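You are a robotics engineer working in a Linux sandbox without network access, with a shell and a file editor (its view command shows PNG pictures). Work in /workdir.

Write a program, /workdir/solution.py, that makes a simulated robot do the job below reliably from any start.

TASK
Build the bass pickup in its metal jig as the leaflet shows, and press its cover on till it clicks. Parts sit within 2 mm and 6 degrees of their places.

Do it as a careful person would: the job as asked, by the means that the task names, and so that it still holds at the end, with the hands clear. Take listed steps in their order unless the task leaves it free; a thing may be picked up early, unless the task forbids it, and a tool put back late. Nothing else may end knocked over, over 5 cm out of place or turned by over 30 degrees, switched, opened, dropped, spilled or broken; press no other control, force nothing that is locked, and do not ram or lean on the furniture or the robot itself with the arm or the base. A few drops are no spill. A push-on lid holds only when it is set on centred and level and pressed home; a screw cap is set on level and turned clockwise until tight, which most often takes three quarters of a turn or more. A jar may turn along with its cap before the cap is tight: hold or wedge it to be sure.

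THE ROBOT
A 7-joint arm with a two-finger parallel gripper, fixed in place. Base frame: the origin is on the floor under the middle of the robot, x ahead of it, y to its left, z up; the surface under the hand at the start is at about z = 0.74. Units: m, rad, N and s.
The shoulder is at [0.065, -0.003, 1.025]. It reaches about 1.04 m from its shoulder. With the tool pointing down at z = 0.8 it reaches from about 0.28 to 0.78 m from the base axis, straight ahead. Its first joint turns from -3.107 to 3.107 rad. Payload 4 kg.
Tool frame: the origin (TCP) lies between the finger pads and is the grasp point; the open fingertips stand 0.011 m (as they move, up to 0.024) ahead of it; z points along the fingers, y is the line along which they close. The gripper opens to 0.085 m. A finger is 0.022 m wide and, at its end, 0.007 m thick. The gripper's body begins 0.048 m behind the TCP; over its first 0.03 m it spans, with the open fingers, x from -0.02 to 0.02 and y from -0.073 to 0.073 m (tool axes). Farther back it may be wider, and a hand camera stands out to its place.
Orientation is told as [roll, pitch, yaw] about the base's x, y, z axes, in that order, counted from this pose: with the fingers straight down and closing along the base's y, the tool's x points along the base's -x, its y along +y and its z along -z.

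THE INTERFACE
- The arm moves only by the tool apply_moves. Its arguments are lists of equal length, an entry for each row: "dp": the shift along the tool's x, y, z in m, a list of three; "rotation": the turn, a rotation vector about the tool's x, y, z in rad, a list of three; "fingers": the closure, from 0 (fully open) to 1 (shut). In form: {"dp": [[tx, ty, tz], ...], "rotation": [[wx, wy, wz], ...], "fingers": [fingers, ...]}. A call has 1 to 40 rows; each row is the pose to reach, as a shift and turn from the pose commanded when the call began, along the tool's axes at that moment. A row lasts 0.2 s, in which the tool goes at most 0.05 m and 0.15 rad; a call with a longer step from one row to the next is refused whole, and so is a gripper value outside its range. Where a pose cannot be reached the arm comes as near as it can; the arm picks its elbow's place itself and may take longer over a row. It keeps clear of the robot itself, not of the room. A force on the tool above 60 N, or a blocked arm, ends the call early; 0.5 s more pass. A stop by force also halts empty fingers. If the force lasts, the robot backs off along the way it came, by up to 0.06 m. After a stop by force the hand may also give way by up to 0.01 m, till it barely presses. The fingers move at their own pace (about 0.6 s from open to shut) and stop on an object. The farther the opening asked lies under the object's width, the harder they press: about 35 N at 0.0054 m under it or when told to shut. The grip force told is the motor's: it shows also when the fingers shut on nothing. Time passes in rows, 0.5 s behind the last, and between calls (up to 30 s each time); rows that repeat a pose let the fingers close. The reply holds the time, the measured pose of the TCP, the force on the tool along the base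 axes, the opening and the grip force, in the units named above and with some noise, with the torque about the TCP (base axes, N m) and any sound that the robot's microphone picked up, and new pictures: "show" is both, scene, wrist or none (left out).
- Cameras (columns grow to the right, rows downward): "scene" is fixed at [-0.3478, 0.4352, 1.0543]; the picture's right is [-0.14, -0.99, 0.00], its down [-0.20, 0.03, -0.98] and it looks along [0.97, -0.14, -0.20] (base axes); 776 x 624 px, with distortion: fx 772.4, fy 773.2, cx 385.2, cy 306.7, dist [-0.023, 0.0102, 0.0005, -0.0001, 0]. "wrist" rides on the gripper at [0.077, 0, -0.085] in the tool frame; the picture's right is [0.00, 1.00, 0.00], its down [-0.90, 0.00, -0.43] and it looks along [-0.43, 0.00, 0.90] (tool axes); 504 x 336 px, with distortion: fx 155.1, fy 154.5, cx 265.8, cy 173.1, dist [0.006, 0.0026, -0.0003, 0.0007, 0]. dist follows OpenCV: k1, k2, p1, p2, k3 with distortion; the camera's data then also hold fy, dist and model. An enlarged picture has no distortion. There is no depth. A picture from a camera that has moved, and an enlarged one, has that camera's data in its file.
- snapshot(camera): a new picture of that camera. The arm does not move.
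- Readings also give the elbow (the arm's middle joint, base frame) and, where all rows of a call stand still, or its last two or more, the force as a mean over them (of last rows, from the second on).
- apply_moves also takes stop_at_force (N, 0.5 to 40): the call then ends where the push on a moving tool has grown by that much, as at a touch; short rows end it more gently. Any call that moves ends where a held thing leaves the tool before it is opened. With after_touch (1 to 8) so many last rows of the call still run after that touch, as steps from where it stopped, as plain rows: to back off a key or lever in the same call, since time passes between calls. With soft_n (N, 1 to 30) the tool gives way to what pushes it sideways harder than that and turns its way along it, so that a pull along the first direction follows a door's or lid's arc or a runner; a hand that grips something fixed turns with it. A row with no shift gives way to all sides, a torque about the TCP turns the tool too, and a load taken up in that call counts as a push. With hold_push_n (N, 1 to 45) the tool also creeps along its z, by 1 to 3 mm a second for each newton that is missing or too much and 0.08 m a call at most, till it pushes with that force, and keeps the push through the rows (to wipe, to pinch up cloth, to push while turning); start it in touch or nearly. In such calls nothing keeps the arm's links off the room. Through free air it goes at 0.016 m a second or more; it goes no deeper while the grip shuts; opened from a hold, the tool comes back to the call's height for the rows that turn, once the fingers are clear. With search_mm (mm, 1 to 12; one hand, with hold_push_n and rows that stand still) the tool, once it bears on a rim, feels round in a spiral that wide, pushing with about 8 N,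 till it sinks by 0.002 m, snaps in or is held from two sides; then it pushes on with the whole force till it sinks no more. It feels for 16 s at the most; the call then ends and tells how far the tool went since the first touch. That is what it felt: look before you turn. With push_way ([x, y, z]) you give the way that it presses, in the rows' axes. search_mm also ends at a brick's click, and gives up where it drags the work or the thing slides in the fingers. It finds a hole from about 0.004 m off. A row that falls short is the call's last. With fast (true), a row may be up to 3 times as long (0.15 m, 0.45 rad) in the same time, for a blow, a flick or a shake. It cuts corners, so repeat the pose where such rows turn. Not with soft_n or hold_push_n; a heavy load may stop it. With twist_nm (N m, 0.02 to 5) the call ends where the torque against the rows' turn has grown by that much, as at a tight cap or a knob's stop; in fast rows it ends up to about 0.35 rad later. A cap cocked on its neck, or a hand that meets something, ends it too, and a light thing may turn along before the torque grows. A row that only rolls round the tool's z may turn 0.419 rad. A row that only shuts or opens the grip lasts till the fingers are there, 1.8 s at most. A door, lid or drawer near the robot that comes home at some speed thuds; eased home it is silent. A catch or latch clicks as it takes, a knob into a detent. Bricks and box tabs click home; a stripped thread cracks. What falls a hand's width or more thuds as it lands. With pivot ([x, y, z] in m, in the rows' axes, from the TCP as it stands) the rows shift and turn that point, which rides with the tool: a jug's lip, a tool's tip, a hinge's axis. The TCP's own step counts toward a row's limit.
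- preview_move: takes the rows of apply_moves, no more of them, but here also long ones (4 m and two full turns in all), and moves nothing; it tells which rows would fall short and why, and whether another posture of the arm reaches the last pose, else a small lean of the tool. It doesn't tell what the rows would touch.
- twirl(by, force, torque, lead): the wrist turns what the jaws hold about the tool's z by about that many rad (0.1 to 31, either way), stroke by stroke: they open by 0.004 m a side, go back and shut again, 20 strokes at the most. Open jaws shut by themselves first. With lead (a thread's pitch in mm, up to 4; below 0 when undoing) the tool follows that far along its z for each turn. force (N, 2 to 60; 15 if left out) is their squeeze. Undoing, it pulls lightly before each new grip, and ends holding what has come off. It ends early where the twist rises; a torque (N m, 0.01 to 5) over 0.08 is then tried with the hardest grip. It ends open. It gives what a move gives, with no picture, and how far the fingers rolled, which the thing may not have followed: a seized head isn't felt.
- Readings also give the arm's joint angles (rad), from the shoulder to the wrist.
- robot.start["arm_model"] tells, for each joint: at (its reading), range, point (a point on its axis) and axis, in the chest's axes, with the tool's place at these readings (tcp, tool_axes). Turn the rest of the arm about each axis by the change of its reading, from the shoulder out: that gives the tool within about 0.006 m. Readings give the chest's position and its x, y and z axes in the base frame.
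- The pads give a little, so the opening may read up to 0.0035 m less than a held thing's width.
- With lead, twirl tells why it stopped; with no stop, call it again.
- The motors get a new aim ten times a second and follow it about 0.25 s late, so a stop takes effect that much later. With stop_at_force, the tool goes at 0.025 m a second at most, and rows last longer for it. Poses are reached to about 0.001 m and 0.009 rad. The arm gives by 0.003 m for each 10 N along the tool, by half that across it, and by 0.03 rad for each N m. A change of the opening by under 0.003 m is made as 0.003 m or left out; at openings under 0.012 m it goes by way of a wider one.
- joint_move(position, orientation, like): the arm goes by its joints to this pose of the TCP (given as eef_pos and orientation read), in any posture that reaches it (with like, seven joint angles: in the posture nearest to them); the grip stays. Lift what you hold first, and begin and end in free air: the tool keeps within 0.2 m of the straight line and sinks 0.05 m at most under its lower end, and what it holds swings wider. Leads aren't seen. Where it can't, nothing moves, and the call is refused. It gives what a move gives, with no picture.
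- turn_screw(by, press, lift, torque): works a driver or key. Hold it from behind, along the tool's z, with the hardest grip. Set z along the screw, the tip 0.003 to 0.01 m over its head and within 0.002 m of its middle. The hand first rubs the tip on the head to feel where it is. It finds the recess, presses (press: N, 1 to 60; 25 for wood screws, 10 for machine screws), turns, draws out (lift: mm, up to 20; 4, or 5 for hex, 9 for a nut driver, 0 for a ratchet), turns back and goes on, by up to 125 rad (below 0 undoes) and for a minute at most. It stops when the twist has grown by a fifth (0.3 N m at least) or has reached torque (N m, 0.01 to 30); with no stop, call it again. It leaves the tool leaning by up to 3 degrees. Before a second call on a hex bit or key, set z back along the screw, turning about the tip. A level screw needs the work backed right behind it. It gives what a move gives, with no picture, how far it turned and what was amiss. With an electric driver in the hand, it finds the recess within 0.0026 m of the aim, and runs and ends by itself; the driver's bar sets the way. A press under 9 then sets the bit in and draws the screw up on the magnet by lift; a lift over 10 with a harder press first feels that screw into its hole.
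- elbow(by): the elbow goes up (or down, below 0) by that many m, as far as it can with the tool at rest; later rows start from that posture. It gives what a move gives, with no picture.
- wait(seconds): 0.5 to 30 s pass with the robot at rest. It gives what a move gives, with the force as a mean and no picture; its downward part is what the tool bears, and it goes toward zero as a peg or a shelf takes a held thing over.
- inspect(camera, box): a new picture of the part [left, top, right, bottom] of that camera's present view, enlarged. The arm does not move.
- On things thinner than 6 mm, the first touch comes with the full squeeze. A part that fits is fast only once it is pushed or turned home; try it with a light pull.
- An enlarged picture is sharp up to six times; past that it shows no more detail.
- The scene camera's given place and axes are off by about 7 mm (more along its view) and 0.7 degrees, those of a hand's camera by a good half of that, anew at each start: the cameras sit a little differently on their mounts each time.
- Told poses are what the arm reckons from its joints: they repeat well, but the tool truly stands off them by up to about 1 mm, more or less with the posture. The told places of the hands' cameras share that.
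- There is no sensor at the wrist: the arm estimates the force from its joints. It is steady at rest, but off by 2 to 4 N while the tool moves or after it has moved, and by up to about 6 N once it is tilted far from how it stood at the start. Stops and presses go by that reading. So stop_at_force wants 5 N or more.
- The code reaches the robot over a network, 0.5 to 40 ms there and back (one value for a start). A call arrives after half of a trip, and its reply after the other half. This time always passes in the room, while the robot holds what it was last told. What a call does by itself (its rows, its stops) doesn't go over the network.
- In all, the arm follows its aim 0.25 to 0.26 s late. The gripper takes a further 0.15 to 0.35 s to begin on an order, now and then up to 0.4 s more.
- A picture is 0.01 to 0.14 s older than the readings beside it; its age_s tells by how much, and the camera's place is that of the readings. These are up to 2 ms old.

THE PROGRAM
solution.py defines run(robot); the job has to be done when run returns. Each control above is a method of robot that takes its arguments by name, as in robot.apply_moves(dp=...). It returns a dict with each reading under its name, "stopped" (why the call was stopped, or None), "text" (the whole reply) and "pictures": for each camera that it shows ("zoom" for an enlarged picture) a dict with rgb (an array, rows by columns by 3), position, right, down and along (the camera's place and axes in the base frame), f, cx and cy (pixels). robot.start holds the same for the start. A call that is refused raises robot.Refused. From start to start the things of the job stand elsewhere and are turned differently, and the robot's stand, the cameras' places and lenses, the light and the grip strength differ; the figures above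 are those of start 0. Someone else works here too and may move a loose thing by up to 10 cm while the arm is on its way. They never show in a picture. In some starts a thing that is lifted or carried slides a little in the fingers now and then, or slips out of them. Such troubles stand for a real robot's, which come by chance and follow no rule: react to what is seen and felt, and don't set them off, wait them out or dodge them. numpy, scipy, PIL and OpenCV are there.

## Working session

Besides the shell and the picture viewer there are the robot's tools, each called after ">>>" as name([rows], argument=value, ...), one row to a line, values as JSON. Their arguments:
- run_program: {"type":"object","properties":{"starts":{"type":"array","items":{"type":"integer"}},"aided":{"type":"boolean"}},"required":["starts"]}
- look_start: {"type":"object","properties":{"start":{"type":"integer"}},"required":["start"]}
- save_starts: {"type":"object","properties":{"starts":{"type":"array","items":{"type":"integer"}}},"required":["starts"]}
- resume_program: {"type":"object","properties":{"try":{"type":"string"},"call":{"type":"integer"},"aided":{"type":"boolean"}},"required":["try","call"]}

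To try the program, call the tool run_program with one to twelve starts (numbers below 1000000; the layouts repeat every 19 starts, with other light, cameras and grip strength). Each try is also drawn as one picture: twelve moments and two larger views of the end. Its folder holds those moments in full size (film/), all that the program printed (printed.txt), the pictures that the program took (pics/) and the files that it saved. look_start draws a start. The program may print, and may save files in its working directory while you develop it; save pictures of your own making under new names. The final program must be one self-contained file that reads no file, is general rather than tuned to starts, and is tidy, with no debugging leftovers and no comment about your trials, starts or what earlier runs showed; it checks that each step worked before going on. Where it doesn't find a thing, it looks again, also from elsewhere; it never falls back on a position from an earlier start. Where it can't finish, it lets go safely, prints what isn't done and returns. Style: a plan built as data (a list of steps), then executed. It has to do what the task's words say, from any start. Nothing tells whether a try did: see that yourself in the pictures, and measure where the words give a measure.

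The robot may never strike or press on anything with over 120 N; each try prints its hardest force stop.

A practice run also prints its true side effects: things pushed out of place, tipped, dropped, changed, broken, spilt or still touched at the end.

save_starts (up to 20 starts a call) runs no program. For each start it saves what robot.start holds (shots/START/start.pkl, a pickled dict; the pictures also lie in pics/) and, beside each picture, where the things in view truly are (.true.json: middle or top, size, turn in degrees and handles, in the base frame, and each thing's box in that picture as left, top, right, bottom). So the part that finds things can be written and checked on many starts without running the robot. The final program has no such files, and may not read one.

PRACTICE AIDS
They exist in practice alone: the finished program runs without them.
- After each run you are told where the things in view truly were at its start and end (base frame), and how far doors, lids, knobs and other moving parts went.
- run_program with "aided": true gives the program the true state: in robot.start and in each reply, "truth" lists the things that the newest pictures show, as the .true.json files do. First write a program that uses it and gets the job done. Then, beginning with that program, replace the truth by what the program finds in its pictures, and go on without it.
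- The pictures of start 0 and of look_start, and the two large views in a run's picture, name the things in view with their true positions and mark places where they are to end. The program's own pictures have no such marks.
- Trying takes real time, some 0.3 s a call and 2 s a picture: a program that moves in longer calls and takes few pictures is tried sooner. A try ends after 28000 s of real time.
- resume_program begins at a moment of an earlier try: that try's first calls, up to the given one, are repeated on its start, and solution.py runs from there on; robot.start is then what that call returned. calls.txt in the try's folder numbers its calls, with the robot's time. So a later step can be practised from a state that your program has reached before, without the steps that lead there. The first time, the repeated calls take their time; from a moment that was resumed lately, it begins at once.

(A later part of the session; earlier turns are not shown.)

```bash
cd /workdir; cat dev/src/e_scene.py
```

```text
# ---------------------------------------------------------------- the mat and the space over it

TABLE_ABOUT = 0.74
OVER_EVERYTHING = 0.31
CELL = 0.01
LEAFLET_LEAN = 25 * DEG
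LEAFLET_CARD = np.array([box((-222, 222), (0, 150), (-70, 315))])


class Mat:
    """The green work mat. Its frame lies in the middle of its front edge, y pointing away from the robot."""

    def __init__(self, overviews, z):
        tints = np.concatenate([picture.tint[picture.tint > 0.12] for picture in overviews])
        if len(tints) < 1500:
            raise Trouble("the work mat is not in view")
        self.least_tint, self.z = np.median(tints) - 0.15, z
        spots = np.vstack([p.on_plane(np.argwhere(self.largest_piece(p))[::3, ::-1], z) for p in overviews])
        self.middle = spots.mean(0)
        angle = cv2.minAreaRect(spots[:, :2].astype(np.float32))[2] * DEG
        away = np.arctan2(self.middle[1], self.middle[0]) - np.pi / 2
        turn = spin(away + wrap(4 * (angle - away)) / 4)
        low, high = np.percentile(carry(inv(turn), spots), [0.05, 99.95], axis=0)
        self.pose = turn @ frame(((low[0] + high[0]) / 2, low[1], z))
        self.half_width, self.depth = (high[0] - low[0]) / 2, high[1] - low[1]

    def green(self, picture):
        return picture.tint > self.least_tint

    def largest_piece(self, picture):
        pieces, _ = ndimage.label(ndimage.binary_opening(self.green(picture), iterations=2))
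        return pieces == np.bincount(pieces[pieces > 0], minlength=2).argmax()

    def margin(self, points):
        """How far points lie inside the mat's edges."""
        x, y, _ = np.moveaxis(carry(inv(self.pose), points), -1, 0)
        return np.minimum(self.half_width - abs(x), np.minimum(y, self.depth - y))

    def at(self, x, y, height=0.0):
        return self.pose @ frame((x, y, height))


def find_leaflet(picture, mat):
    """The pose of the leaflet's card, which leans back from the straight line where it hides the mat."""
    x, y = np.meshgrid(np.arange(0.01 - mat.half_width, mat.half_width - 0.01, 0.004), np.arange(0.2, 0.6, MM), indexing="ij")
    wide = ndimage.binary_opening(~ndimage.binary_fill_holes(mat.largest_piece(picture)), disc(6))
    hidden = picture.sample(wide, carry(mat.pose, np.stack([x, y, 0 * x + 3 * MM], -1)))
    ends = np.c_[x[:, 0], y[0, hidden.argmax(1)]][hidden.any(1)]
    lines = (abs((ends - end) @ [-np.sin(yaw), np.cos(yaw)]) < 4 * MM for end in ends[::4] for yaw in np.arange(-35, 36) * DEG)
    foot = ends[max(lines, key=np.sum, default=[])]
    if len(foot) < 60:
        raise Trouble("the leaflet is not in view")
    slope, offset = np.polyfit(*foot.T, 1)
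    middle = (foot[0, 0] + foot[-1, 0]) / 2
    return mat.at(middle, slope * middle + offset) @ spin(np.arctan(slope)) @ frame(turn=(-LEAFLET_LEAN, 0, 0))


class Room:
    """The space that the hand may use: wherever the camera has seen through to the mat, and straight above
    the mat, but for the leaflet. Low down it takes in the table's rim; higher up, things may overhang."""

    def __init__(self, mat, overviews, things):
        self.leaflet = find_leaflet(max(overviews, key=lambda p: carry(inv(mat.pose), p.camera[:3, 3])[1]), mat)
        self.table, self.corner = mat.z, mat.at(-mat.half_width - 0.1, -0.3)
        ticks = [np.arange(0, span, CELL) for span in (2 * mat.half_width + 0.2, mat.depth + 0.3, 0.42)]
        cells = carry(self.corner, np.stack(np.meshgrid(*ticks, indexing="ij"), -1))
        x, _, z = np.moveaxis(carry(inv(mat.pose), cells), -1, 0)
        free = mat.half_width - abs(x) > np.select([z < 0.095, z < OVER_EVERYTHING - 0.04], [-0.012, 0.055], 0.0)
        for picture in overviews:
            covered = mat.largest_piece(picture) | picture.silhouettes(things, 3 * MM)
            free |= picture.sample(ndimage.binary_fill_holes(ndimage.binary_closing(covered, disc(4))), cells)
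        self.distance = (ndimage.distance_transform_edt(free) - ndimage.distance_transform_edt(~free)) * CELL

    def clearance(self, points):
        cells = carry(inv(self.corner), points).T / CELL
        from_sides = ndimage.map_coordinates(self.distance, cells, order=1, mode="nearest").min() - 0.7 * CELL
        return min(from_sides, box_distance(LEAFLET_CARD, carry(inv(self.leaflet), points)))


# ---------------------------------------------------------------- finding things

SEARCH_CELL = 1.25 * MM
LEAST_QUALITY = {JIG: 0.35, BLOCK: 0.5, COVER: 0.5, BASEPLATE: 0.38, BOBBIN: 0.5, BAR: 0.66, BAR_ON_SIDE: 0.66,
                 LYING_POLE: 0.5, POLE: 0.55}
LOOSE_SHAPES = (BLOCK, COVER, BASEPLATE, BOBBIN, BAR, BAR_ON_SIDE, LYING_POLE, POLE)


def outline_matches(picture, shape, z, where, count):
    """The likeliest level poses of a shape with its foot at z and its middle within a mask of the picture."""
    top = z + shape.outline[0, 2]
    spots = picture.on_plane(np.argwhere(where)[:, ::-1], top)
    if not len(spots):
        return []
    reach = norm(shape.outline[:, :2], axis=1).max() + 4 * SEARCH_CELL
    low, high = spots.min(0) - reach, spots.max(0) + reach
    x, y = np.meshgrid(np.arange(low[0], high[0], SEARCH_CELL), np.arange(low[1], high[1], SEARCH_CELL))
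    grid = np.stack([x, y, 0 * x + top], -1)
    blur = max(0.1, 0.4 * SEARCH_CELL / picture.pixel_size(frame(spots.mean(0))))
    flat = cv2.remap(cv2.GaussianBlur(picture.tones, (0, 0), blur), picture.project(grid).astype(np.float32), None,
                     cv2.INTER_LINEAR, borderMode=cv2.BORDER_REPLICATE)
    gx, gy = slopes(flat)
    field = ((gy - 1j * gx) ** 2).sum(2)                # edge directions, doubled so that signs drop out
    field = ndimage.gaussian_filter(field / (abs(field) + 0.25 ** 2), 0.7).ravel()
    inside = picture.sample(where, grid)
    inside &= (grid[..., :2] > low[:2] + reach - MM).all(2) & (grid[..., :2] < high[:2] - reach + MM).all(2)
    cells = np.flatnonzero(inside)
    if not len(cells):
        return []
    outline = shape.outline[::len(shape.outline) // 48 + 1]
    yaws = np.arange(0, np.pi, 2 * SEARCH_CELL / reach) if shape is not POLE else [0.0]
    scores = []
    for yaw in yaws:
        steps = np.rint(carry(spin(yaw), outline[:, :3])[:, :2] / SEARCH_CELL).astype(int) @ [1, x.shape[1]]
        ways = ((outline[:, 3] + 1j * outline[:, 4]) * np.exp(1j * yaw)) ** 2
        scores.append((field[cells[:, None] + steps] @ ways.conj().astype(field.dtype)).real / len(outline))
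    score, best_yaw, places = np.max(scores, 0), np.argmax(scores, 0), grid.reshape(-1, 3)[cells]
    poses = []
    while len(poses) < count and score.max() > 0.2:
        i = score.argmax()
        poses.append(frame((*places[i, :2], z), (0, 0, yaws[best_yaw[i]])))
        score[norm(places - places[i], axis=1) < 8 * MM] = 0
    return poses


def beside_outline(picture, thing, offset):
    """The points in view that lie this far outside a thing's outline."""
    outline = thing.shape.outline
    points = carry(thing.pose, outline[:, :3] + offset * np.cross(outline[:, 3:], [0, 0, 1.0]))
    return points[picture.shows(points)]


def mean_at(picture, image, points):
    return picture.sample(image, points).sum() / max(1, len(points))


def in_view(picture, thing):
    return picture.shows(carry(thing.pose, thing.shape.outline[:, :3])).mean()


def pole_fit(picture, guess, leeway, blockers=()):
    """Fits an upright pole, turned to face the camera as its close-up drawing does."""
    away = guess[:2, 3] - picture.camera[:2, 3]
    guess = frame(guess[:3, 3], (0, 0, np.arctan2(away[1], away[0])))
    edges = POLE_TOP if picture.pixel_size(guess) < 0.55 * MM else POLE.edges
    guess = best_guess(picture, edges, shifted(guess, 1.5 * leeway[0], leeway[0] / 2), 0.3 * MM, blockers)
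    return fit([picture], edges, guess, leeway, blockers=blockers)


def fit_held(picture, part):
    """Fits a part that is in the fingers, where it can have slid along the pads or turned between them."""
    edges = POLE_IN_HAND if part.shape is POLE else part.shape.edges
    pose, quality = fit([picture], edges, part.pose, slack(1, 1, 0.3, 0.5, 0.7, 0.5), COARSE[2:])
    if quality < 0.55:
        pinch = picture.tool @ rise(0.018)
        slides = [pinch @ frame((x * MM, 0, z * MM), (0, pitch * DEG, 0)) @ inv(pinch) @ part.pose
                  for x in range(-8, 9) for z in np.arange(-4.5, 9.1, 1.5) for pitch in range(-15, 16, 5)]
        guess = best_guess(picture, edges, slides, 0.6 * MM)
        slid = fit([picture], edges, guess, slack(1, 1, 1.5, 1, 4, 1), COARSE[2:])
        dbg('  slid', sv(inv(part.pose) @ pose), round(quality, 2), '->', sv(inv(part.pose) @ slid[0]), round(slid[1], 2))  #DBG
        if slid[1] > quality + 0.08:
            return slid
    return pose, quality


def confirm(picture, mat, shape, guess, known=(), height_doubt=0.5):
    """The thing that stands on the mat near a guessed pose, if the picture bears it out: by its edges,
    by the mat all round it and none within it, and by its being dark if it should be."""
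    if shape is POLE:
        pose, quality = pole_fit(picture, guess, slack(1, 1, 0, 0, 0, 0))
    else:
        guess = best_guess(picture, shape.edges, shifted(guess, 3 * MM, 1.5 * MM), 0.8 * MM)
        pose, quality = fit([picture], shape.edges, guess, slack(2, 2, height_doubt, 0, 0, 3), COARSE[1:])
    thing, green, light = Thing(shape, pose), mat.green(picture), picture.tones[..., 0]
    inside, outside = beside_outline(picture, thing, -2 * MM), beside_outline(picture, thing, 4 * MM)
    outside = outside[~picture.sample(picture.silhouettes([*known, thing], MM) & ~green, outside)]
    ends = picture.agreement(pose, shape.outline[abs(shape.outline[:, 4]) > 0.7]).mean()
    good = (quality > LEAST_QUALITY[shape] and in_view(picture, thing) > 0.7
            and mean_at(picture, green, inside) < 0.25 and mean_at(picture, green, outside) > 0.35)
    if shape.kind in (BAR, BOBBIN):
        good = good and ends > 0.25 and mean_at(picture, light, inside) < 1.5 * mean_at(picture, light, outside)
    if shape.kind is BAR:
        good = good and mean_at(picture, green, outside) > 0.6
    TRACE.append((shape.name, pose, quality, mean_at(picture, green, inside), mean_at(picture, green, outside), in_view(picture, thing), mean_at(picture, light, inside) / (1e-6 + mean_at(picture, light, outside)), ends, good))  #DBG
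    return thing if good else None


def gone(picture, mat, thing):
    """Whether the picture shows the bare mat where a thing was."""
    inside = beside_outline(picture, thing, -2.5 * MM)
    return len(inside) > len(thing.shape.outline) / 3 and mean_at(picture, mat.green(picture), inside) > 0.5


TRACE = []  #DBG


def unexplained(picture, mat, things):
    """The pixels over the mat that show neither the mat, the hand nor one of the things."""
    odd = ~mat.green(picture) & ~picture.silhouettes(things, 1.5 * MM)
    spots = picture.on_plane(np.argwhere(odd)[:, ::-1], mat.z + 0.015)
    odd[odd] = (mat.margin(spots) > -0.012) & picture.shows(spots)
    return odd


def poles_in_holes(picture, bobbin):
    """The poles that stand in a loose bobbin's holes."""
    poles = []
    for x in COLUMNS:
        guess = bobbin.pose @ frame((x * MM, 0, 0))
        if picture.pixel_size(guess) < 0.7 * MM:
            pose, quality = pole_fit(picture, guess, slack(0.4, 0.4, 0, 0, 0, 0), [bobbin])
            top, rim = beside_outline(picture, Thing(POLE, pose), -2 * MM), beside_outline(picture, bobbin, -2 * MM)
            brightness = mean_at(picture, picture.tones[..., 0], top) / (1e-6 + mean_at(picture, picture.tones[..., 0], rim))
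            TRACE.append(("pole in hole", pose, quality, 0, 1, 1, brightness, 1, quality > LEAST_QUALITY[POLE] and brightness > 1.1))  #DBG
            if quality > LEAST_QUALITY[POLE] and brightness > 1.1:
                poles.append(Thing(POLE, pose))
    return poles


def detect(picture, mat, known):
    """The loose things that a picture shows on the mat, apart from the known ones."""
    found = []
    odd = unexplained(picture, mat, known)
    pixel = picture.pixel_size(frame(picture.on_plane(picture.size[None] / 2, mat.z)[0]))
    pieces, _ = ndimage.label(ndimage.binary_opening(mat.green(picture), iterations=2))
    open_mat = (pieces > 0) & (np.bincount(pieces.ravel())[pieces] * pixel ** 2 > 0.015 ** 2)    # not just through a hole
    from_mat = ndimage.distance_transform_edt(~open_mat) * pixel
    odd |= (pieces > 0) & ~open_mat & ~picture.silhouettes(known, 1.5 * MM)
    for shape in LOOSE_SHAPES:
        where = odd & (from_mat > shape.size[1] / 4) & (from_mat < shape.size[1] + 0.01)
        for guess in outline_matches(picture, shape, mat.z, where, 12 if shape is POLE else 4):
            if picture.sample(odd, carry(guess, shape.outline[:, :3] * [0.8, 0.8, 1])).mean() > 0.5:
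                thing = confirm(picture, mat, shape, guess, known + found)
                if thing:
                    found += [thing] + (poles_in_holes(picture, thing) if shape is BOBBIN else [])
                    odd &= ~picture.silhouettes([thing], 1.5 * MM)
    return found


def find_jig(pictures, mat):
    """The jig, at whatever height the table turns out to be; its x axis runs to the robot's right."""
    for offset, picture in itertools.product((0, 0.012, -0.012), pictures):
        where = unexplained(picture, mat, []) & (ndimage.distance_transform_edt(~mat.green(picture)) > 20)
        for guess in outline_matches(picture, JIG, mat.z + offset, where, 2):
            jig = confirm(picture, mat, JIG, guess, height_doubt=8)
            if jig and in_view(picture, jig) > 0.9:
                yaw = heading(mat.pose) + wrap(2 * (heading(jig.pose) - heading(mat.pose))) / 2
                return Thing(JIG, frame((*jig.pose[:2, 3], mat.z), (0, 0, yaw)))
    raise Trouble("the jig is not in view")
```

```bash
cd /workdir; cat dev/src/f_grasp.py
```

```text
# ---------------------------------------------------------------- choosing a grasp

CARRY_HEIGHT = 0.052
NOT_RIGHTING = 25           # the cost of a grasp in which a fallen part can be moved, but not set upright


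@dataclass
class Grasp:
    thing: Thing
    tool: np.ndarray        # the tool's pose as the fingers shut
    shape: Shape            # the shape in which the thing is to be put down
    grip: np.ndarray        # that shape's pose in the tool's frame
    width: float
    opening: float
    cost: float
    square: bool            # whether the pads lie flat on the faces by which it goes into the jig


@functools.cache
def ways_to_grasp(shape):
    """Every way for the hand to come at a shape, each with its cost, the plainest first."""
    yaws, rolls = (range(0, 360, 15), [0]) if shape is POLE else ((0, 180), range(-16, 17, 4))
    pitches = range(-40 if shape is shape.kind else -24, 57, 8)
    slides = (-0.75, 0, 0.75) if shape is POLE else (-1, -0.5, 0, 0.5, 1)
    ways = []
    for hold, yaw, slide, pitch, roll, spare in itertools.product(shape.holds, yaws, slides, pitches, rolls, (12, 6)):
        cost = (4 * (hold is not shape.holds[0]) + 2.5 * abs(slide) + abs(pitch) / 5 + abs(roll) / 2
                + 2 * (abs(pitch) > 8 or roll != 0) + (12 - spare) / 3)
        fingers = (frame((slide * hold.slide, 0, 0), (roll * DEG, 0, 0)) @ frame(turn=(0, pitch * DEG, 0))
                   @ rise(tip_reach(hold.width)) @ FINGERS_DOWN)
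        ways.append((cost, hold, spin(yaw * DEG), fingers, spare * MM))
    return sorted(ways, key=lambda way: way[0])


def fingertip_height(part, hold, tool, spare, around, table):
    """The cost of the best height for the fingers, and that height, counted from the tool pose; or None.

    They must clear the table, other things and the part's other faces, and still get a bite of the pinched ones."""
    boxes = np.vstack([hand_boxes(hold.width + spare), hand_boxes(hold.width + 4 * MM)[5:]])
    lowest = table + 0.3 * MM - carry(tool, np.vstack([corners(tip) for tip in boxes[5::3]]))[:, 2].min()
    heights = np.unique(np.maximum(lowest, np.arange(-4, 14) * MM))
    faces = carry(inv(tool) @ part.pose @ hold.pose, hold.faces) - heights[:, None, None, None] * tool[2, :3]
    bites = np.minimum(11 * MM - abs(faces[..., 0]), tip_reach(hold.width) - faces[..., 2]).max(2).min(1)
    found = []
    for height, bite in zip(heights[bites > 2.5 * MM][::-1], bites[bites > 2.5 * MM][::-1]):
        gap = hand_gap(boxes, rise(height) @ tool, around)
        if gap < MM or hand_gap(boxes, rise(height) @ tool, skins([part])) < 0.6 * MM:
            break
        cost = abs(height - max(0, lowest)) / 1.5 + max(0, 4.5 * MM - bite) + max(0, 4 * MM - gap)
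        found.append((cost / MM, height))
    return min(found, default=None)


def can_stand(grip, width):
    """Whether a part that is held like this can be set flat on the mat without the hand's touching it."""
    points = hand_points(width)
    behind_tips = np.maximum(0, tip_reach(width) - points[:, 2])
    return (carry(inv(grip), points)[:, 2] > 0.8 * MM + 0.1 * behind_tips).all()


def best_grasp(thing, others, room, wanted_yaw, failed, ceiling=np.inf):
    """The plainest way to take a thing that keeps the hand clear of the others and of the room, or None.

    Tool poses like those that have failed are shunned. A fallen part is best taken so that it can be set upright."""
    around = skins(others)
    around = around[norm(around - thing.pose[:3, 3], axis=1) < 0.2]
    best = None
    for cost, hold, turn, fingers, spare in ways_to_grasp(thing.shape):
        if cost >= ceiling:
            break
        part = Thing(thing.shape, thing.pose @ turn)
        tool = part.pose @ hold.pose @ fingers
        if not (reachable(tool, ROLL_LIMIT - 0.15) and reachable(rise(CARRY_HEIGHT + 0.004) @ tool, ROLL_LIMIT - 0.15)):
            continue
        cost += 0.4 * abs(posture(tool)[5] - wanted_yaw) + 4 * (not reachable(tool, ROLL_LIMIT - 0.4))
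        cost += 6 * sum(apart(tool, other) < 0.015 and norm(to_vector(inv(other) @ tool)[3:]) < 0.3 for other in failed)
        found = cost < ceiling and fingertip_height(part, hold, tool, spare, around, room.table)
        if not found:
            continue
        tool = rise(found[1]) @ tool
        hand = carry(tool, hand_points(hold.width + spare))
        leeway = min(room.clearance(hand + [0, 0, h]) for h in (0, CARRY_HEIGHT / 2, CARRY_HEIGHT))
        cost += found[0] + max(0, 0.018 - leeway) / 0.004
        shape, grip = part.shape, inv(tool) @ part.pose
        square = shape is shape.kind and hold is shape.holds[0] and abs(grip[1, 2]) < 0.01
        if shape is not shape.kind:
            if abs(fingers[2, 1]) < 0.01 and can_stand(grip @ shape.righting, hold.width):
                shape, grip = shape.kind, grip @ shape.righting
            else:
                cost += NOT_RIGHTING
        if leeway > MM and cost < ceiling:
            best, ceiling = Grasp(thing, tool, shape, grip, hold.width, hold.width + spare, cost, square), cost
    return best
```

```bash
cd /workdir; cat dev/src/g_job.py
```

```text
# ---------------------------------------------------------------- the job

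RELEASE = 4 * MM
SEATED_WITHIN = 1.4 * MM


@dataclass
class Seat:
    """Where a part goes: its place on the part that guides it, and from how high above that it is guided."""
    name: str
    shape: Shape
    guide: str
    place: tuple
    lead_in: float

    def on(self, guide_pose):
        return guide_pose @ frame(np.array(self.place) * MM)


class Builder:
    """Keeps track of what is where, and carries out the steps of the plan."""

    def __init__(self, robot):
        self.arm = Arm(robot)
        self.mat = self.room = None
        self.built = {}             # the jig and the parts in it, by name
        self.loose = []             # the things on the mat
        self.held = None            # the grasp of the part in the hand
        self.dropped = None         # a part that has left the fingers, as it was then
        self.failed = []            # tool poses from which a part could not be seen or taken
        self.searches = 0

    @property
    def jig(self):
        return self.built["the jig"]

    def standing(self, but=None):
        return [thing for thing in [*self.built.values(), *self.loose] if thing is not but]

    def in_hand(self):
        return Thing(self.held.shape, self.arm.pose @ self.held.grip)

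    # ------------------------------------------------------------ moving

    def mind_grip(self):
        if self.held and (self.arm.opening < self.held.width - 4 * MM or "left the tool" in str(self.arm.stopped)):
            self.dropped, self.held = self.in_hand(), None
            raise Trouble(f"the {self.dropped.shape.name} left the fingers")

    def go(self, *stations, **options):
        """A move through free air."""
        self.arm.move(*stations, **options)
        self.mind_grip()
        if self.arm.stopped or norm(self.arm.pose[:3, 3] - stations[-1][:3, 3]) > 4 * MM:
            raise Trouble(f"the arm fell short of its aim ({self.arm.stopped or 'it was not stopped'})")

    def lower_to(self, tool):
        """Goes slowly, and no farther than a light touch. Gives how far above its aim the tool has stayed."""
        self.arm.move(tool, stride=0.004, stop_at_force=10)
        self.mind_grip()
        return self.arm.pose[2, 3] - tool[2, 3]

    def touch(self, place, doubt=2 * MM):
        """Presses lightly on a level face with the shut fingertips. Gives how much higher than expected it is."""
        tool = fingertips_on(place)
        self.arm.set_opening(0)
        self.lower_to(rise(-doubt) @ tool)
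        self.arm.move(rise(-3 * MM) @ self.arm.pose, stride=0.002, in_touch=True)
        excess = self.arm.pose[2, 3] - tool[2, 3]
        dbg('touch', round(excess / MM, 2), self.arm.force)  #DBG
        self.go(rise(excess + 0.012) @ tool, stride=0.006)
        return excess

    def body(self):
        """Points on the hand and on what it holds, in the tool's frame."""
        if not self.held:
            return hand_points(self.arm.asked)
        return np.vstack([hand_points(self.held.width), carry(self.held.grip, self.held.shape.skin)])

    def lifted(self, tool):
        """The tool pose, raised till the hand and its load are over all that stands on the mat."""
        return rise(max(0.0, self.mat.z + CARRY_HEIGHT - carry(tool, self.body())[:, 2].min())) @ tool

    def lift(self):
        self.go(self.lifted(self.arm.aim), stride=0.01)

    def leeway(self, tools):
        body = self.body()
        return min(self.room.clearance(carry(tool, body)) if reachable(tool) else -1.0 for tool in tools)

    def travel(self, goal, opening=None):
        """Goes to a tool pose, or above it, by the shortest of a few routes that keeps clear of the room.

        Given an opening, the fingers narrow to it as they leave, or widen to it once they are there."""
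        opening = self.arm.asked if opening is None else opening
        self.arm.asked = min(self.arm.asked, opening)
        start, end = self.lifted(self.arm.aim), self.lifted(goal)
        hub = self.mat.at(0, 0.12)[:2, 3]
        ways = [[], [frame((*(hub - tool[:2, 3]), 0)) @ tool for tool in (start, end)],
                [within_reach(at_height(tool, self.mat.z + OVER_EVERYTHING)) for tool in (start, end)]]
        ways += [ways[1][:1], ways[1][1:]]
        enough = min(0.02, self.leeway([start, end]) - 0.004)
        rated = [min(enough, self.leeway(path([start, *way, end], 0.02))) for way in ways]
        dbg('travel', np.round(rated, 3))  #DBG
        if max(rated) < min(0.0, enough):
            raise Trouble("there is no clear way for the hand")
        first = [start] if start[2, 3] > self.arm.aim[2, 3] + MM else []
        self.go(*first, *ways[int(np.argmax(rated))], end)
        self.arm.keep_elbow_up()
        if opening > self.arm.asked:
            self.arm.set_opening(opening)

    # ------------------------------------------------------------ looking over the mat

    def station(self, x, y, yaw):
        return within_reach(self.mat.at(x, y, OVER_EVERYTHING) @ spin(yaw * DEG) @ FINGERS_DOWN)

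    def tiles(self, rows):
        """Enlarged pictures of the mat, from left to right along some rows."""
        cross = np.array([[-0.19, 0, 0], [0.19, 0, 0], [0, -0.12, 0], [0, 0.12, 0]])
        return [self.arm.look(carry(self.mat.at(0.62 * side * self.mat.half_width, y), cross))
                for y in rows for side in (0, -1, 1)]

    def survey(self):
        """Finds the mat, the jig and the parts, calibrates the camera, and learns where the hand may go."""
        height = TABLE_ABOUT + OVER_EVERYTHING
        self.go(at_height(self.arm.aim, height))
        overviews = [self.arm.look()]
        for _ in range(2):
            x, y, _ = Mat(overviews, TABLE_ABOUT).middle
            self.go(within_reach(frame((x, y, height), (0, 0, np.arctan2(y, x) - np.pi)) @ frame((0.06, 0, 0)) @ FINGERS_DOWN))
            overviews.append(self.arm.look())
        self.mat, tiles = Mat(overviews, TABLE_ABOUT), []
        side = self.mat.half_width
        for x, y, yaw, rows in ((0, 0, -90, [0.07]), (0.07 - side, 0.19, 0, []),
                                (0, 0.25, -90, [0.19, 0.33]), (side - 0.125, 0.19, -180, [])):
            self.go(self.station(x, y, yaw))
            overviews.append(self.arm.look())
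            tiles += self.tiles(rows)
        self.mat = Mat(overviews, TABLE_ABOUT)
        self.built["the jig"] = find_jig(tiles[3:] + tiles[:3], self.mat)
        self.room = Room(self.mat, overviews, [self.jig])
        views = self.views_of_jig() + [tile for tile in tiles if in_view(tile, self.jig) > 0.6]
        plate = self.jig.pose @ rise(JIG_TOP * MM)
        self.travel(fingertips_on(plate), 0)
        excess = self.touch(plate, doubt=0.015)
        if abs(excess) > 0.015:
            raise Trouble("the jig is not where it was seen")
        self.jig.pose = rise(excess) @ self.jig.pose
        calibrate(self.arm, self.jig, views)
        self.mat = Mat(overviews, self.jig.pose[2, 3])
        for tile in tiles:
            self.notice(tile)
        self.room = Room(self.mat, overviews, self.standing())
        dbg('survey', sv(self.jig.pose), [t.shape.name[:3] for t in self.loose], keep=self)  #DBG

    def views_of_jig(self):
        pictures = []
        for yaw, lean_x, lean_y in ((-180, 0, 0), (-180, 0, 20), (-180, 20, 0), (-90, 20, 0),
                                    (-90, 0, 0), (0, 20, 0), (0, 0, -20), (0, 0, 0)):
            lean = frame((0, 0, 0.02), (lean_x * DEG, lean_y * DEG, 0))
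            tool = within_reach(self.jig.pose @ lean @ spin(yaw * DEG) @ frame((0.025, 0, 0.09)) @ FINGERS_DOWN)
            if self.leeway([tool]) > 0.01:
                self.travel(tool)
                pictures.append(self.arm.look(self.jig.corners(0.01)))
        return pictures

    def notice(self, picture):
        """Brings the list of loose things up to date with a picture. Gives those that it shows."""
        seen = []
        for thing in detect(picture, self.mat, list(self.built.values())):
            old = twin(thing, self.loose)
            seen.append(old and old.shape is not thing.shape and confirm(picture, self.mat, old.shape, old.pose) or thing)
        self.loose = seen + [old for old in self.loose if not gone(picture, self.mat, old) and not twin(old, seen)]
        return seen

    def search(self):
        """Looks the mat over again, from other places each time."""
        self.searches += 1
        shift = (0.06, -0.09, 0.0)[self.searches % 3]
        for y, rows in ((0.03, [0.07]), (0.22, [0.19, 0.33])):
            self.travel(self.station(shift, y, -90), FULL_OPENING)
            for tile in self.tiles(rows):
                self.notice(tile)

    # ------------------------------------------------------------ picking up and putting aside

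    def grasp_for(self, thing, without=None, ceiling=np.inf):
        others = [other for other in self.standing(but=thing) if other is not without]
        if thing.shape is BOBBIN and any(other.shape is POLE and thing.gap([other.pose[:3, 3]]) < MM for other in others):
            return None
        return best_grasp(thing, others, self.room, heading(self.jig.pose), self.failed, ceiling)

    def choose(self, kind):
        """The grasp to go for next: of a part of this kind, or else of a part that hems one in."""
        parts = [thing for thing in self.loose if thing.shape.kind is kind]
        for ceiling in (3, 8, np.inf):
            grasps = list(filter(None, (self.grasp_for(part, ceiling=ceiling) for part in parts)))
            if grasps:
                return min(grasps, key=lambda grasp: grasp.cost)
        in_the_way = (other for part in parts for other in self.loose if other is not part and other.shape.holds
                      and part.gap(skins([other])) < 0.03 and self.grasp_for(part, without=other))
        return next(filter(None, map(self.grasp_for, in_the_way)), None)

    def fetch(self, kind):
        """Picks up what is chosen, after a fresh look at it and at what stands around it."""
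        searched = False
        for _ in range(8):
            grasp = self.choose(kind)
            if not grasp:
                if searched:
                    break
                searched = True
                self.search()
                continue
            self.failed.append(grasp.tool)
            self.travel(grasp.tool, grasp.opening)
            thing = twin(grasp.thing, self.notice(self.arm.look(grasp.thing.corners(0.04))))
            dbg('look', grasp.thing.shape.name, sv(grasp.thing.pose), thing and sv(inv(grasp.thing.pose) @ thing.pose)[:2])  #DBG
            if not thing:
                self.loose = [other for other in self.loose if other is not grasp.thing]
                continue
            self.failed.pop()
            grasp = self.grasp_for(thing)
            if grasp:
                return self.pick(grasp)
        raise Trouble(f"no {kind.name} is where the hand can take it")

    def pick(self, grasp):
        dbg('pick', sv(grasp.grip), 'cost', round(grasp.cost, 1), 'open', round(grasp.opening / MM), 'slant', round(slant(grasp.tool) / DEG))  #DBG
        self.failed.append(grasp.tool)
        self.travel(grasp.tool, grasp.opening)
        self.go(rise(0.026) @ grasp.tool, stride=0.012)
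        if self.lower_to(grasp.tool) > 2 * MM:
            raise Trouble(f"the fingers met something over the {grasp.thing.shape.name}")
        grasp.grip = frame(to_vector(inv(self.arm.pose) @ grasp.tool)[:3] * [1, 0, 1]) @ grasp.grip
        self.arm.set_opening(0)
        dbg('shut', round(self.arm.opening / MM, 1), self.arm.force, sv(inv(grasp.tool) @ self.arm.pose))  #DBG
        if abs(self.arm.opening - grasp.width) > 3.5 * MM:
            self.arm.set_opening(grasp.opening)
            raise Trouble(f"the fingers did not close on the {grasp.thing.shape.name}")
        self.failed.pop()
        self.held = grasp
        self.loose = [thing for thing in self.loose if thing is not grasp.thing]
        self.lift()

    def measure_grip(self, picture):
        """Finds how the part now sits in the fingers."""
        pose, quality = fit_held(picture, self.in_hand())
        dbg('held', sv(inv(self.in_hand().pose) @ pose), round(quality, 2))  #DBG
        if quality < 0.3:
            raise Trouble(f"the {self.held.shape.name} cannot be made out in the fingers")
        self.held.grip = inv(picture.tool) @ pose

    def free_spot(self):
        """The nearest pose on the mat where the held part can be put down, and then be taken in a good way."""
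        around, shape = skins(self.standing()), self.held.shape
        spots = [self.mat.at(x, y) @ spin(yaw * DEG) for x in np.arange(-0.26, 0.27, 0.02)
                 for y in np.arange(0.05, 0.3, 0.02) for yaw in range(0, 360, 45)]
        for spot in sorted(spots, key=lambda spot: apart(spot, self.arm.pose) + 0.02 * self.turn_to(spot)):
            part, tool = Thing(shape, spot), spot @ inv(self.held.grip)
            if (reachable(tool, ROLL_LIMIT - 0.4) and part.gap(around) > 0.02
                    and hand_gap(hand_boxes(self.held.width + 8 * MM), tool, around) > 8 * MM
                    and self.leeway([tool, self.lifted(tool)]) > 0.015
                    and self.grasp_for(part, ceiling=3 if shape is shape.kind else NOT_RIGHTING)):
                return spot
        raise Trouble("there is no free spot on the mat")

    def turn_to(self, spot):
        return abs(posture(spot @ inv(self.held.grip))[5] - posture(self.arm.aim)[5])

    def put_aside(self):
        """Puts the held part down on the mat, with the hand leaning against it as when it was taken."""
        if not self.held:
            return
        spot = self.free_spot()
        self.travel(spot @ inv(self.held.grip))
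        self.go(rise(0.03) @ spot @ inv(self.held.grip), stride=0.012)
        short = self.lower_to(rise(-MM) @ spot @ inv(self.held.grip))
        dbg('aside', sv(spot), round(short / MM, 1), self.arm.force)  #DBG
        self.loose.append(Thing(self.held.shape, spot))
        self.release(8 * MM)
        self.lift()

    def release(self, spare):
        width, self.held = self.held.width, None
        self.arm.set_opening(width + spare)

    # ------------------------------------------------------------ setting parts in

    def register(self, picture, seat, part):
        """Finds the guiding part in a picture, and gives the seat's pose on it."""
        guide = self.built[seat.guide]
        blockers = [part] + [thing for thing in self.built.values() if thing is not guide]
        pose, quality = fit([picture], guide.shape.edges, guide.pose, slack(0.7, 0.7, 0.1, 0, 0, 0.4), COARSE[2:], blockers)
        dbg('guide', sv(inv(guide.pose) @ pose), round(quality, 2))  #DBG
        return seat.on(pose if quality > 0.3 else guide.pose)

    def release_height(self, seat):
        """How near its seat the fingers can bring the held part; None if that is not well within its guide."""
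        tool = seat.on(self.built[seat.guide].pose) @ inv(self.held.grip)
        boxes = np.vstack([hand_boxes(self.held.width), hand_boxes(self.held.width + RELEASE)])
        around = skins(self.built.values())
        if self.held.square and slant(tool) < 14 * DEG and self.leeway([tool, self.lifted(tool)]) > 0:
            for height in np.arange(0, (seat.lead_in - 1.9) * MM, 0.5 * MM):
                if hand_gap(boxes, rise(height) @ tool, around) > 0.35 * MM:
                    return height
        return None

    def line_up(self, seat):
        """Brings the held part to just above its guide, as the pictures show both. Gives the seat's pose."""
        goal = seat.on(self.built[seat.guide].pose)
        self.travel(goal @ inv(self.held.grip))
        for look in range(4):
            mouth = Thing(seat.shape, rise(seat.lead_in * MM - seat.shape.size[2] / 2) @ goal)
            picture = self.arm.look(np.vstack([self.in_hand().corners(0.004), mouth.corners(0.012)]))
            self.measure_grip(picture)
            goal = self.register(picture, seat, self.in_hand())
            dbg('off', sv(inv(goal) @ self.in_hand().pose))  #DBG
            if look and apart(goal, self.in_hand().pose) < 1.2 * MM:
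                break
            self.go(rise((seat.lead_in + 2.5) * MM) @ goal @ inv(self.held.grip), stride=0.008)
        return goal

    def insert(self, seat):
        goal = self.line_up(seat)
        height, tool = self.release_height(seat), goal @ inv(self.held.grip)
        if height is None:
            raise Trouble(f"{seat.name} has shifted too far in the fingers")
        for level in sorted({max(height, (seat.lead_in - 3.5) * MM), height}, reverse=True):
            short = self.lower_to(rise(level) @ tool)
            dbg('lower', round(level / MM, 1), 'short', round(short / MM, 1), sv(inv(goal) @ self.in_hand().pose)[:2], self.arm.force, self.arm.stopped)  #DBG
            if short > 1.3 * MM:
                self.arm.feel_for_hole()
                self.mind_grip()
                dbg('felt', sv(inv(goal) @ self.in_hand().pose), self.arm.force, self.arm.stopped)  #DBG
                break
        if self.arm.pose[2, 3] - tool[2, 3] > height + 1.3 * MM:
            raise Trouble(f"{seat.name} does not go in")
        self.release(RELEASE)
        self.go(rise(seat.shape.size[2] + 0.004) @ self.arm.aim, stride=0.008)
        return goal

    def check_seated(self, seat, goal):
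        """Gives the part as it sits, if the picture and a touch agree that it is in its seat."""
        part = Thing(seat.shape, goal)
        picture = self.arm.look(part.corners(0.012))
        goal = self.register(picture, seat, part)
        if seat.shape is POLE:
            pose, quality = pole_fit(picture, goal, slack(0.3, 0.3, 1, 0, 0, 0), [self.built[seat.guide]])
            pose = frame(pose[:3, 3] - goal[:3, 3]) @ goal
        else:
            pose, quality = fit([picture], seat.shape.edges, goal, slack(1, 1, 2, 3, 2, 2), COARSE[1:])
        off = to_vector(inv(goal) @ pose)
        dbg('seated', sv(inv(goal) @ pose), round(quality, 2))  #DBG
        looks_right = quality > 0.3 and norm(off[:2]) < 1.8 * MM and abs(off[2]) < 2.2 * MM and norm(off[3:]) < 2.2 * DEG
        feels_right = seat.shape in (BASEPLATE, COVER) or abs(self.touch(part.top)) < SEATED_WITHIN
        if feels_right and (looks_right or seat.shape is POLE):
            return Thing(seat.shape, part.pose @ frame((*off[:2], 0), (0, 0, off[5])))
        if quality > 0.3:
            self.take_back(Thing(seat.shape, pose))
        raise Trouble(f"{seat.name} is not in its seat")

    def take_back(self, part):
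        grasp = self.grasp_for(part)
        if grasp:
            self.pick(grasp)

    def set_in(self, seat):
        for _ in range(5):
            if self.held and self.held.shape is seat.shape and self.release_height(seat) is not None:
                break
            self.put_aside()
            self.fetch(seat.shape)
        else:
            raise Trouble(f"the hand gets no good grip on {seat.name}")
        self.built[seat.name] = self.check_seated(seat, self.insert(seat))

    def press_home(self, seat):
        """Presses on the middle of the cover, harder and harder, till it clicks."""
        if seat.name not in self.built:
            self.set_in(seat)
        tool = fingertips_on(self.built[seat.name].top)
        self.arm.set_opening(0)
        self.lower_to(rise(3 * MM) @ tool)
        self.arm.heard.clear()
        idle, give = self.arm.force, np.zeros(3)
        for depth in np.arange(0, 0.04, 2 * MM):
            push = self.arm.force - idle
            if self.arm.heard or self.arm.stopped or push[2] > 38:
                break
            give[:2] += 0.3 * MM * push[:2] * (norm(push[:2]) > 1.5)    # so that the cover is not dragged sideways
            self.arm.move(frame(give - [0, 0, depth]) @ tool, stride=MM, in_touch=True)
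            dbg('press', round(depth / MM), sv(inv(tool) @ self.arm.pose)[:3], self.arm.force - idle, self.arm.heard)  #DBG
        self.arm.move(rise(MM) @ self.arm.pose, stride=0.004, in_touch=True)
        self.go(rise(0.02) @ tool, stride=0.008)
        if not any("snap" in sound or "click" in sound for sound in self.arm.heard):
            self.take_back(self.built.pop(seat.name))
            raise Trouble("the cover has not clicked")

    def withdraw(self):
        self.travel(self.station(0, 0.1, -90), FULL_OPENING)

    def recover(self):
        """Gets the hand back into free air after a trouble."""
        if self.room:
            self.lift()

    def let_go(self):
        """Leaves the work with an empty hand."""
        if self.held:
            self.put_aside()
        if self.room:
            self.withdraw()


def twin(thing, others):
    """The one of the others that is the same thing, seen another time."""
    return next((other for other in others if other.shape.kind is thing.shape.kind
                 and min(other.gap([thing.middle]), thing.gap([other.middle])) < 3 * MM), None)


# ---------------------------------------------------------------- the plan

@dataclass
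class Step:
    says: str
    action: object
    arguments: tuple = ()
    tries: int = 5


def make_plan():
    """The leaflet's steps. Each bobbin's poles go in from right to left, so that none hides the next hole."""
    seats = [Seat("the baseplate", BASEPLATE, "the jig", (0, 0, JIG_TOP), 4.5),
             Seat("the ferrite bar", BAR, "the baseplate", (0, 0, 2), 4),
             Seat("the rear bobbin", BOBBIN, "the baseplate", (0, ROW, 10), 12),
             Seat("the front bobbin", BOBBIN, "the baseplate", (0, -ROW, 10), 12)]
    seats += [Seat(f"pole {number} of {bobbin.name}", POLE, bobbin.name, (x, 0, -7.5), 19.5)
              for bobbin in seats[2:] for number, x in enumerate(reversed(COLUMNS), 1)]
    cover = Seat("the cover", COVER, "the jig", (0, 0, JIG_TOP + 4), 20)
    return ([Step("find the jig and the parts", Builder.survey, tries=3)]
            + [Step(f"set in {seat.name}", Builder.set_in, (seat,)) for seat in seats + [cover]]
            + [Step("press the cover till it clicks", Builder.press_home, (cover,)),
               Step("take the hand away", Builder.withdraw)])


def carry_out(step, builder, troubles):
    for attempt in range(step.tries):
        try:
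            if attempt:
                builder.recover()
            step.action(builder, *step.arguments)
            return True
        except troubles as trouble:
            print(f"Trying to {step.says}: {trouble}.")
    return False


def run(robot):
    builder, plan, troubles = Builder(robot), make_plan(), (Trouble, robot.Refused)
    for index, step in enumerate(plan):
        dbg('=====', step.says)  #DBG
        if not carry_out(step, builder, troubles):
            carry_out(Step("let go safely", Builder.let_go, tries=2), builder, troubles)
            print("Not done: " + "; ".join(left.says for left in plan[index:]) + ".")
            return
    print("The pickup is built and its cover has clicked.")
```

```bash
cd /workdir; cat dev/dbg.py dev/rp2.py dev/rp.py dev/pics.py dev/x_collect.py dev/ed.py dev/p4.py; ls; ls dev; ls runs 2>/dev/null | tail -30
```

```text
# ---- development harness
import pickle, traceback, builtins, time as _time
np.set_printoptions(precision=2, suppress=True, linewidth=200)
_LOG = dict(log=[], states=[], truth=[]); _OUT = []; _CALLS = [0]
def sv(T):
    v = to_vector(T); return np.r_[v[:3] / MM, v[3:] / DEG]
def dbg(*a, keep=None):
    _OUT.append(f'[{_CALLS[0]}/p{len(_LOG["log"])}] ' + ' '.join(str(x) for x in a))
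    if keep is not None:
        _LOG.update(mount=keep.arm.mount, jig=keep.jig.pose, loose=[(t.shape.name, t.pose) for t in keep.loose])
def print(*a):
    dbg('PRINT', *a)
    if not str(a[0]).startswith('strays'): builtins.print(*a)
_look = Arm.look
def _logged_look(self, points=None):
    p = _look(self, points); _CALLS[0] += 1
    _LOG['log'].append(dict(tag='over' if points is None else 'zoom', tool=p.tool, opening=p.opening, f=p.f, cx=p.centre[0] + .5, cy=p.centre[1] + .5, call=_CALLS[0]))
    _LOG.setdefault('m0', self.mount); _LOG['mount'] = self.mount
    return p
Arm.look = _logged_look
_take = Arm.take_readings
def _logged_take(self, reply):
    _take(self, reply); _CALLS[0] += hasattr(self, 'aim')
    if reply.get('stopped') or 'heard' in reply or 'short' in reply['text']: dbg('   !', reply.get('stopped'), reply.get('heard'), reply['text'][:300].split('time:')[0].replace('\n', ' | '))
    if 'truth' in reply: _LOG['truth'].append((_CALLS[0], reply['truth']))
Arm.take_readings = _logged_take
_run = run
def run(robot):
    t0 = _time.time()
    try: _run(robot)
    except Exception: dbg(traceback.format_exc()); builtins.print(traceback.format_exc()[-400:])
    finally:
        dbg('real time', round(_time.time() - t0), 'cpu', round(_time.process_time()))
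        open('dbg.txt', 'w').write('\n'.join(_OUT) + '\n'); pickle.dump(_LOG, open('log.pkl', 'wb'))
from rp import *
import solution
def load2(run):
    D=pickle.load(open(f'runs/{run}/log.pkl','rb')); a=FakeArm(); a.mount=D['mount']
    F=sorted(glob.glob(f'runs/{run}/pics/*_zoom.png'),key=lambda f:int(f.split('/')[-1].split('_')[0]))
    def pic(n):
        l=D['log'][n-1]; a.pose,a.opening=l['tool'],l['opening']; p=Picture({**l,'rgb':cv2.imread(F[n-1])[...,::-1].copy()},a); p.call=l['call']; return p
    over=[pic(i+1) for i,l in enumerate(D['log'][:16]) if l['tag']=='over']
    jig=Thing(JIG,D['jig']); return D,pic,Mat(over,jig.pose[2,3]),jig,over
def truth_at(D,call):
    tr=next((tr for c,tr in D['truth'] if c>call),[]); T=[]
    for t in (tr['things'] if isinstance(tr,dict) else tr):
        for n,S in NAMES.items():
            if n in t['name']: T.append(Thing(S,frame((*t['centre'][:2],t['foot_top_z'][0]),(0,0,(t['yaw']+90*(S is BLOCK))*DEG))))
    return T
import json,glob,pickle,sys,time
sys.path[:0]=['/workdir','/workdir/dev']
from solution import *
from mont import mont
np.set_printoptions(precision=2,suppress=True,linewidth=200)
def sv(T):
    v=to_vector(T); return np.r_[v[:3]/MM,v[3:]/DEG]
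class FakeArm: pass
def shot(f):
    d=json.load(open(f[:-4]+'.json')); d['rgb']=cv2.imread(f)[...,::-1].copy(); return d
def overlay(p,items,k=1.5):
    im=cv2.resize(p.rgb[...,::-1],None,fx=k,fy=k,interpolation=cv2.INTER_CUBIC)
    for edges,pose,bl in items:
        e=edges[p.shows(carry(pose,edges[:,:3]),bl)]
        if len(e)<2: continue
        for u,a in zip(p.project(carry(pose,e[:,:3])),p.agreement(pose,e)):
            cv2.circle(im,tuple(np.round((u*k+(k-1)/2)*16).astype(int)),14,(0,255,0) if a>.5 else (255,0,255),-1,cv2.LINE_AA,4)
    return im
NAMES={'baseplate':BASEPLATE,'ferrite':BAR,'bobbin':BOBBIN,'steel pole':POLE,'cover':COVER,'block':BLOCK}
def load(run):
    D=pickle.load(open(f'runs/{run}/log.pkl','rb')); a=FakeArm(); a.mount=D['mount']; P=[]
    for l,f in zip(D['log'],sorted(glob.glob(f'runs/{run}/pics/*_zoom.png'))):
        a.pose,a.opening=l['tool'],l['opening']; p=Picture({**l,'rgb':cv2.imread(f)[...,::-1].copy()},a); p.tag=l['tag']; P.append(p)
    T=[]
    for t in D.get('truth',[]):
        for n,S in NAMES.items():
            if n in t['name']:
                th=Thing(S,frame((*t['centre'][:2],.74),(0,0,(t['yaw']+90*(S is BLOCK))*DEG)))
                if not any(o.shape is S and apart(o.pose,th.pose)<.004 for o in T): T.append(th)
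    return D,P,T
import sys,glob
sys.path.insert(0,'/workdir/dev')
from mont import *
# usage: pics.py run:n,n,... [cols]
ims=[];lab=[]
for a in sys.argv[1:]:
    run,ns=a.split(':'); F=sorted(glob.glob(f'/workdir/runs/{run}/pics/*_zoom.png'),key=lambda f:int(f.split('/')[-1].split('_')[0]))
    for n in ns.split(','):
        ims.append(cv2.imread(F[int(n)-1])); lab.append(f'{run} p{n}')
mont(ims,min(len(ims),3 if len(ims)<=9 else 4),'/workdir/v/a.png',(504,336) if len(ims)<=9 else (420,280),lab)

# ---- practice only: drops parts on purpose and photographs the outcome
def _views(b, place, tag):
    for yaw in (0, -90, -180):
        tool = within_reach(frame((*place[:2], b.mat.z + 0.14), (0, 0, heading(b.mat.pose) + yaw * DEG)) @ FINGERS_DOWN)
        if b.leeway([tool]) > 0.005:
            b.travel(tool, FULL_OPENING)
            b.arm.look(frame((*place[:2], b.mat.z + .02))[:3, 3] + corners(box((-70, 70), (-70, 70), (0, 0))) @ b.mat.pose[:3, :3].T)
            _LOG['log'][-1].update(tag=tag, things=[(t.shape.name, t.shape is not t.shape.kind, t.pose) for t in b.standing()])
def _drop(b, place, yaw):
    p = posture(b.lifted(b.arm.aim)); a = p.copy(); p[:2] = place[:2]; p[3:5] = 0
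    p[5] = np.clip(p[5] + yaw, -135 * DEG - 2, -135 * DEG + 2)
    way = (p[:2] - a[:2]) / norm(p[:2] - a[:2]); s = p.copy(); s[:2] -= 0.09 * way
    b.travel(from_posture(s)); s = posture(b.arm.aim)
    rows = [from_posture(s + np.r_[way * 0.025 * i, 0, 0, 0, 0]) for i in range(1, 6)]
    moves = np.array([to_vector(inv(b.arm.aim) @ r) for r in rows]); w = 1 - min(.085, b.held.width + .012) / .085
    b.arm.take_readings(b.arm.robot.apply_moves(dp=moves[:, :3].tolist(), rotation=moves[:, 3:].tolist(), fingers=[1, 1, w, w, w]))
    b.arm.aim = b.arm.pose; b.arm.asked = b.held.width + .012; b.held = None
def _run(robot):
    b = Builder(robot); b.survey(); plan = make_plan()
    rng = np.random.default_rng(int(abs(b.jig.pose[0, 3]) * 1e7))
    for pitch in (0, 48):
        spot = b.jig.pose @ rise(JIG_TOP * MM); a = pitch * DEG
        tool = spot @ rise(0.011 * np.sin(a)) @ frame(turn=(0, a, 0)) @ rise(tip_reach(0)) @ FINGERS_DOWN
        b.travel(tool, 0); b.lower_to(rise(-3 * MM) @ tool); b.arm.move(rise(-2 * MM) @ b.arm.pose, stride=0.002, in_touch=True)
        dbg('TIP', pitch, round((b.arm.pose[2, 3] - tool[2, 3]) / MM, 2), b.arm.force); b.lift()
    for step in plan[1:5]:
        step.tries = 3
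        if not carry_out(step, b, (Trouble,)): return
    J = b.jig.pose; _views(b, J[:3, 3], 'ref')
    for i, kind in enumerate([POLE] * 7 + [COVER]):
        try:
            b.fetch(kind)
            on_jig = i != 2 and i != 5
            blk = next(t for t in b.loose if t.shape is BLOCK)
            place = carry(J, (rng.uniform(-.06, .06), rng.uniform(-.04, .04), 0)) if on_jig else carry(blk.pose, (rng.uniform(-.06, .06), rng.uniform(-.03, .03), 0)) if i == 2 else b.mat.at(-.15, .12)[:3, 3]
            _drop(b, place, rng.uniform(-.5, .5)); dbg('DROP', kind.name, (place * 1e3).round())
            _views(b, J[:3, 3] if on_jig else place, f'drop{i}')
        except Trouble as t:
            print(i, t); b.recover()
    b.search()
def sub(f,*pairs):
    f='/workdir/dev/src/'+f; s=open(f).read()
    for a,b in zip(pairs[::2],pairs[1::2]):
        assert s.count(a)==1,(f,a,s.count(a)); s=s.replace(a,b)
    open(f,'w').write(s)
def cut(f,a,b,new):
    f='/workdir/dev/src/'+f; s=open(f).read(); assert s.count(a)==1,(f,a,s.count(a)); i=s.index(a); j=s.index(b,i+1) if b else len(s)
    open(f,'w').write(s[:i]+new+s[j:])
from rp2 import *
import builtins
P=builtins.print
def setup(run):
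    D,pic,mat,jig,over=load2(run)
    S={s.name:s.kind for s in LOOSE_SHAPES}
    T=[Thing(S[n],p) for n,p in D['loose']]
    return D,pic,mat,jig,over,T,Room(mat,over,T+[jig])
class Open:
    table=.74
    def clearance(self,p): return 1
def show(t,g,mat):
    if not g: return 'NONE'
    return f'c{g.cost:.1f} sl{slant(g.tool)/DEG:.0f} yaw{posture(g.tool)[5]/DEG:.0f} w{g.width/MM:.0f}+{(g.opening-g.width)/MM:.0f} reach{norm(wrist_centre(g.tool)-SHOULDER):.3f} sq{int(g.square)}'
if __name__=='__main__':
  for run in sys.argv[1:]:
    D,pic,mat,jig,over,T,room=setup(run)
    P('==',run,'hw',round(mat.half_width,3),'depth',round(mat.depth,3))
    if run=='015_start0':
        b=next(t for t in T if t.shape is BASEPLATE); b.pose=frame((.454,.690,.74),(0,0,-163*DEG))
    for t in T:
        if not t.shape.holds: continue
        oth=[o for o in T+[jig] if o is not t]
        g=best_grasp(t,oth,room,-45*DEG,[])
        if not g or g.cost>5:
            g2=best_grasp(t,oth,Open(),-45*DEG,[])
            P(' ',t.shape.name[:4],carry(inv(mat.pose),t.pose[:3,3])[:2].round(3)*1000,'r',round(norm(t.pose[:2,3]),3),show(t,g,mat),'| open:',show(t,g2,mat))
dev
pics
runs
shots
solution.py
start0
v
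build.sh
core0.py
dbg.py
e1.py
e2.py
e3.py
e4.py
ed.py
fits.pkl
lay.py
lib0.py
m1.py
m2.py
mont.py
off.py
p1.py
p2.py
p3.py
p4.py
p5.py
p6.py
pics.py
q1.py
q2.pkl
q2.py
q3.py
rp.py
rp2.py
solution_015.py
src
src_015
src_v0
t1.py
t10.py
t2.py
t3.py
t4.py
t5.py
t6.py
t6h.py
t7.py
t7b.py
t8.py
t9.py
t_ik.py
u1.py
u2.py
u3.py
u4.py
u5.py
x1.py
x2.py
x3.py
x4.py
x_collect.py
006_start4
007_start4
008_start4
009_start4
010_start4
011_start4
012_start4
013_start11
013_start8
014_start10
014_start4
014_start9
015_start0
015_start1
015_start11
015_start18
015_start2
015_start5
015_start7
015_start8
016_start8
017_start8
018_start0
019_start10
019_start4
019_start7
019_start9
020_start10
020_start4
020_start7
```

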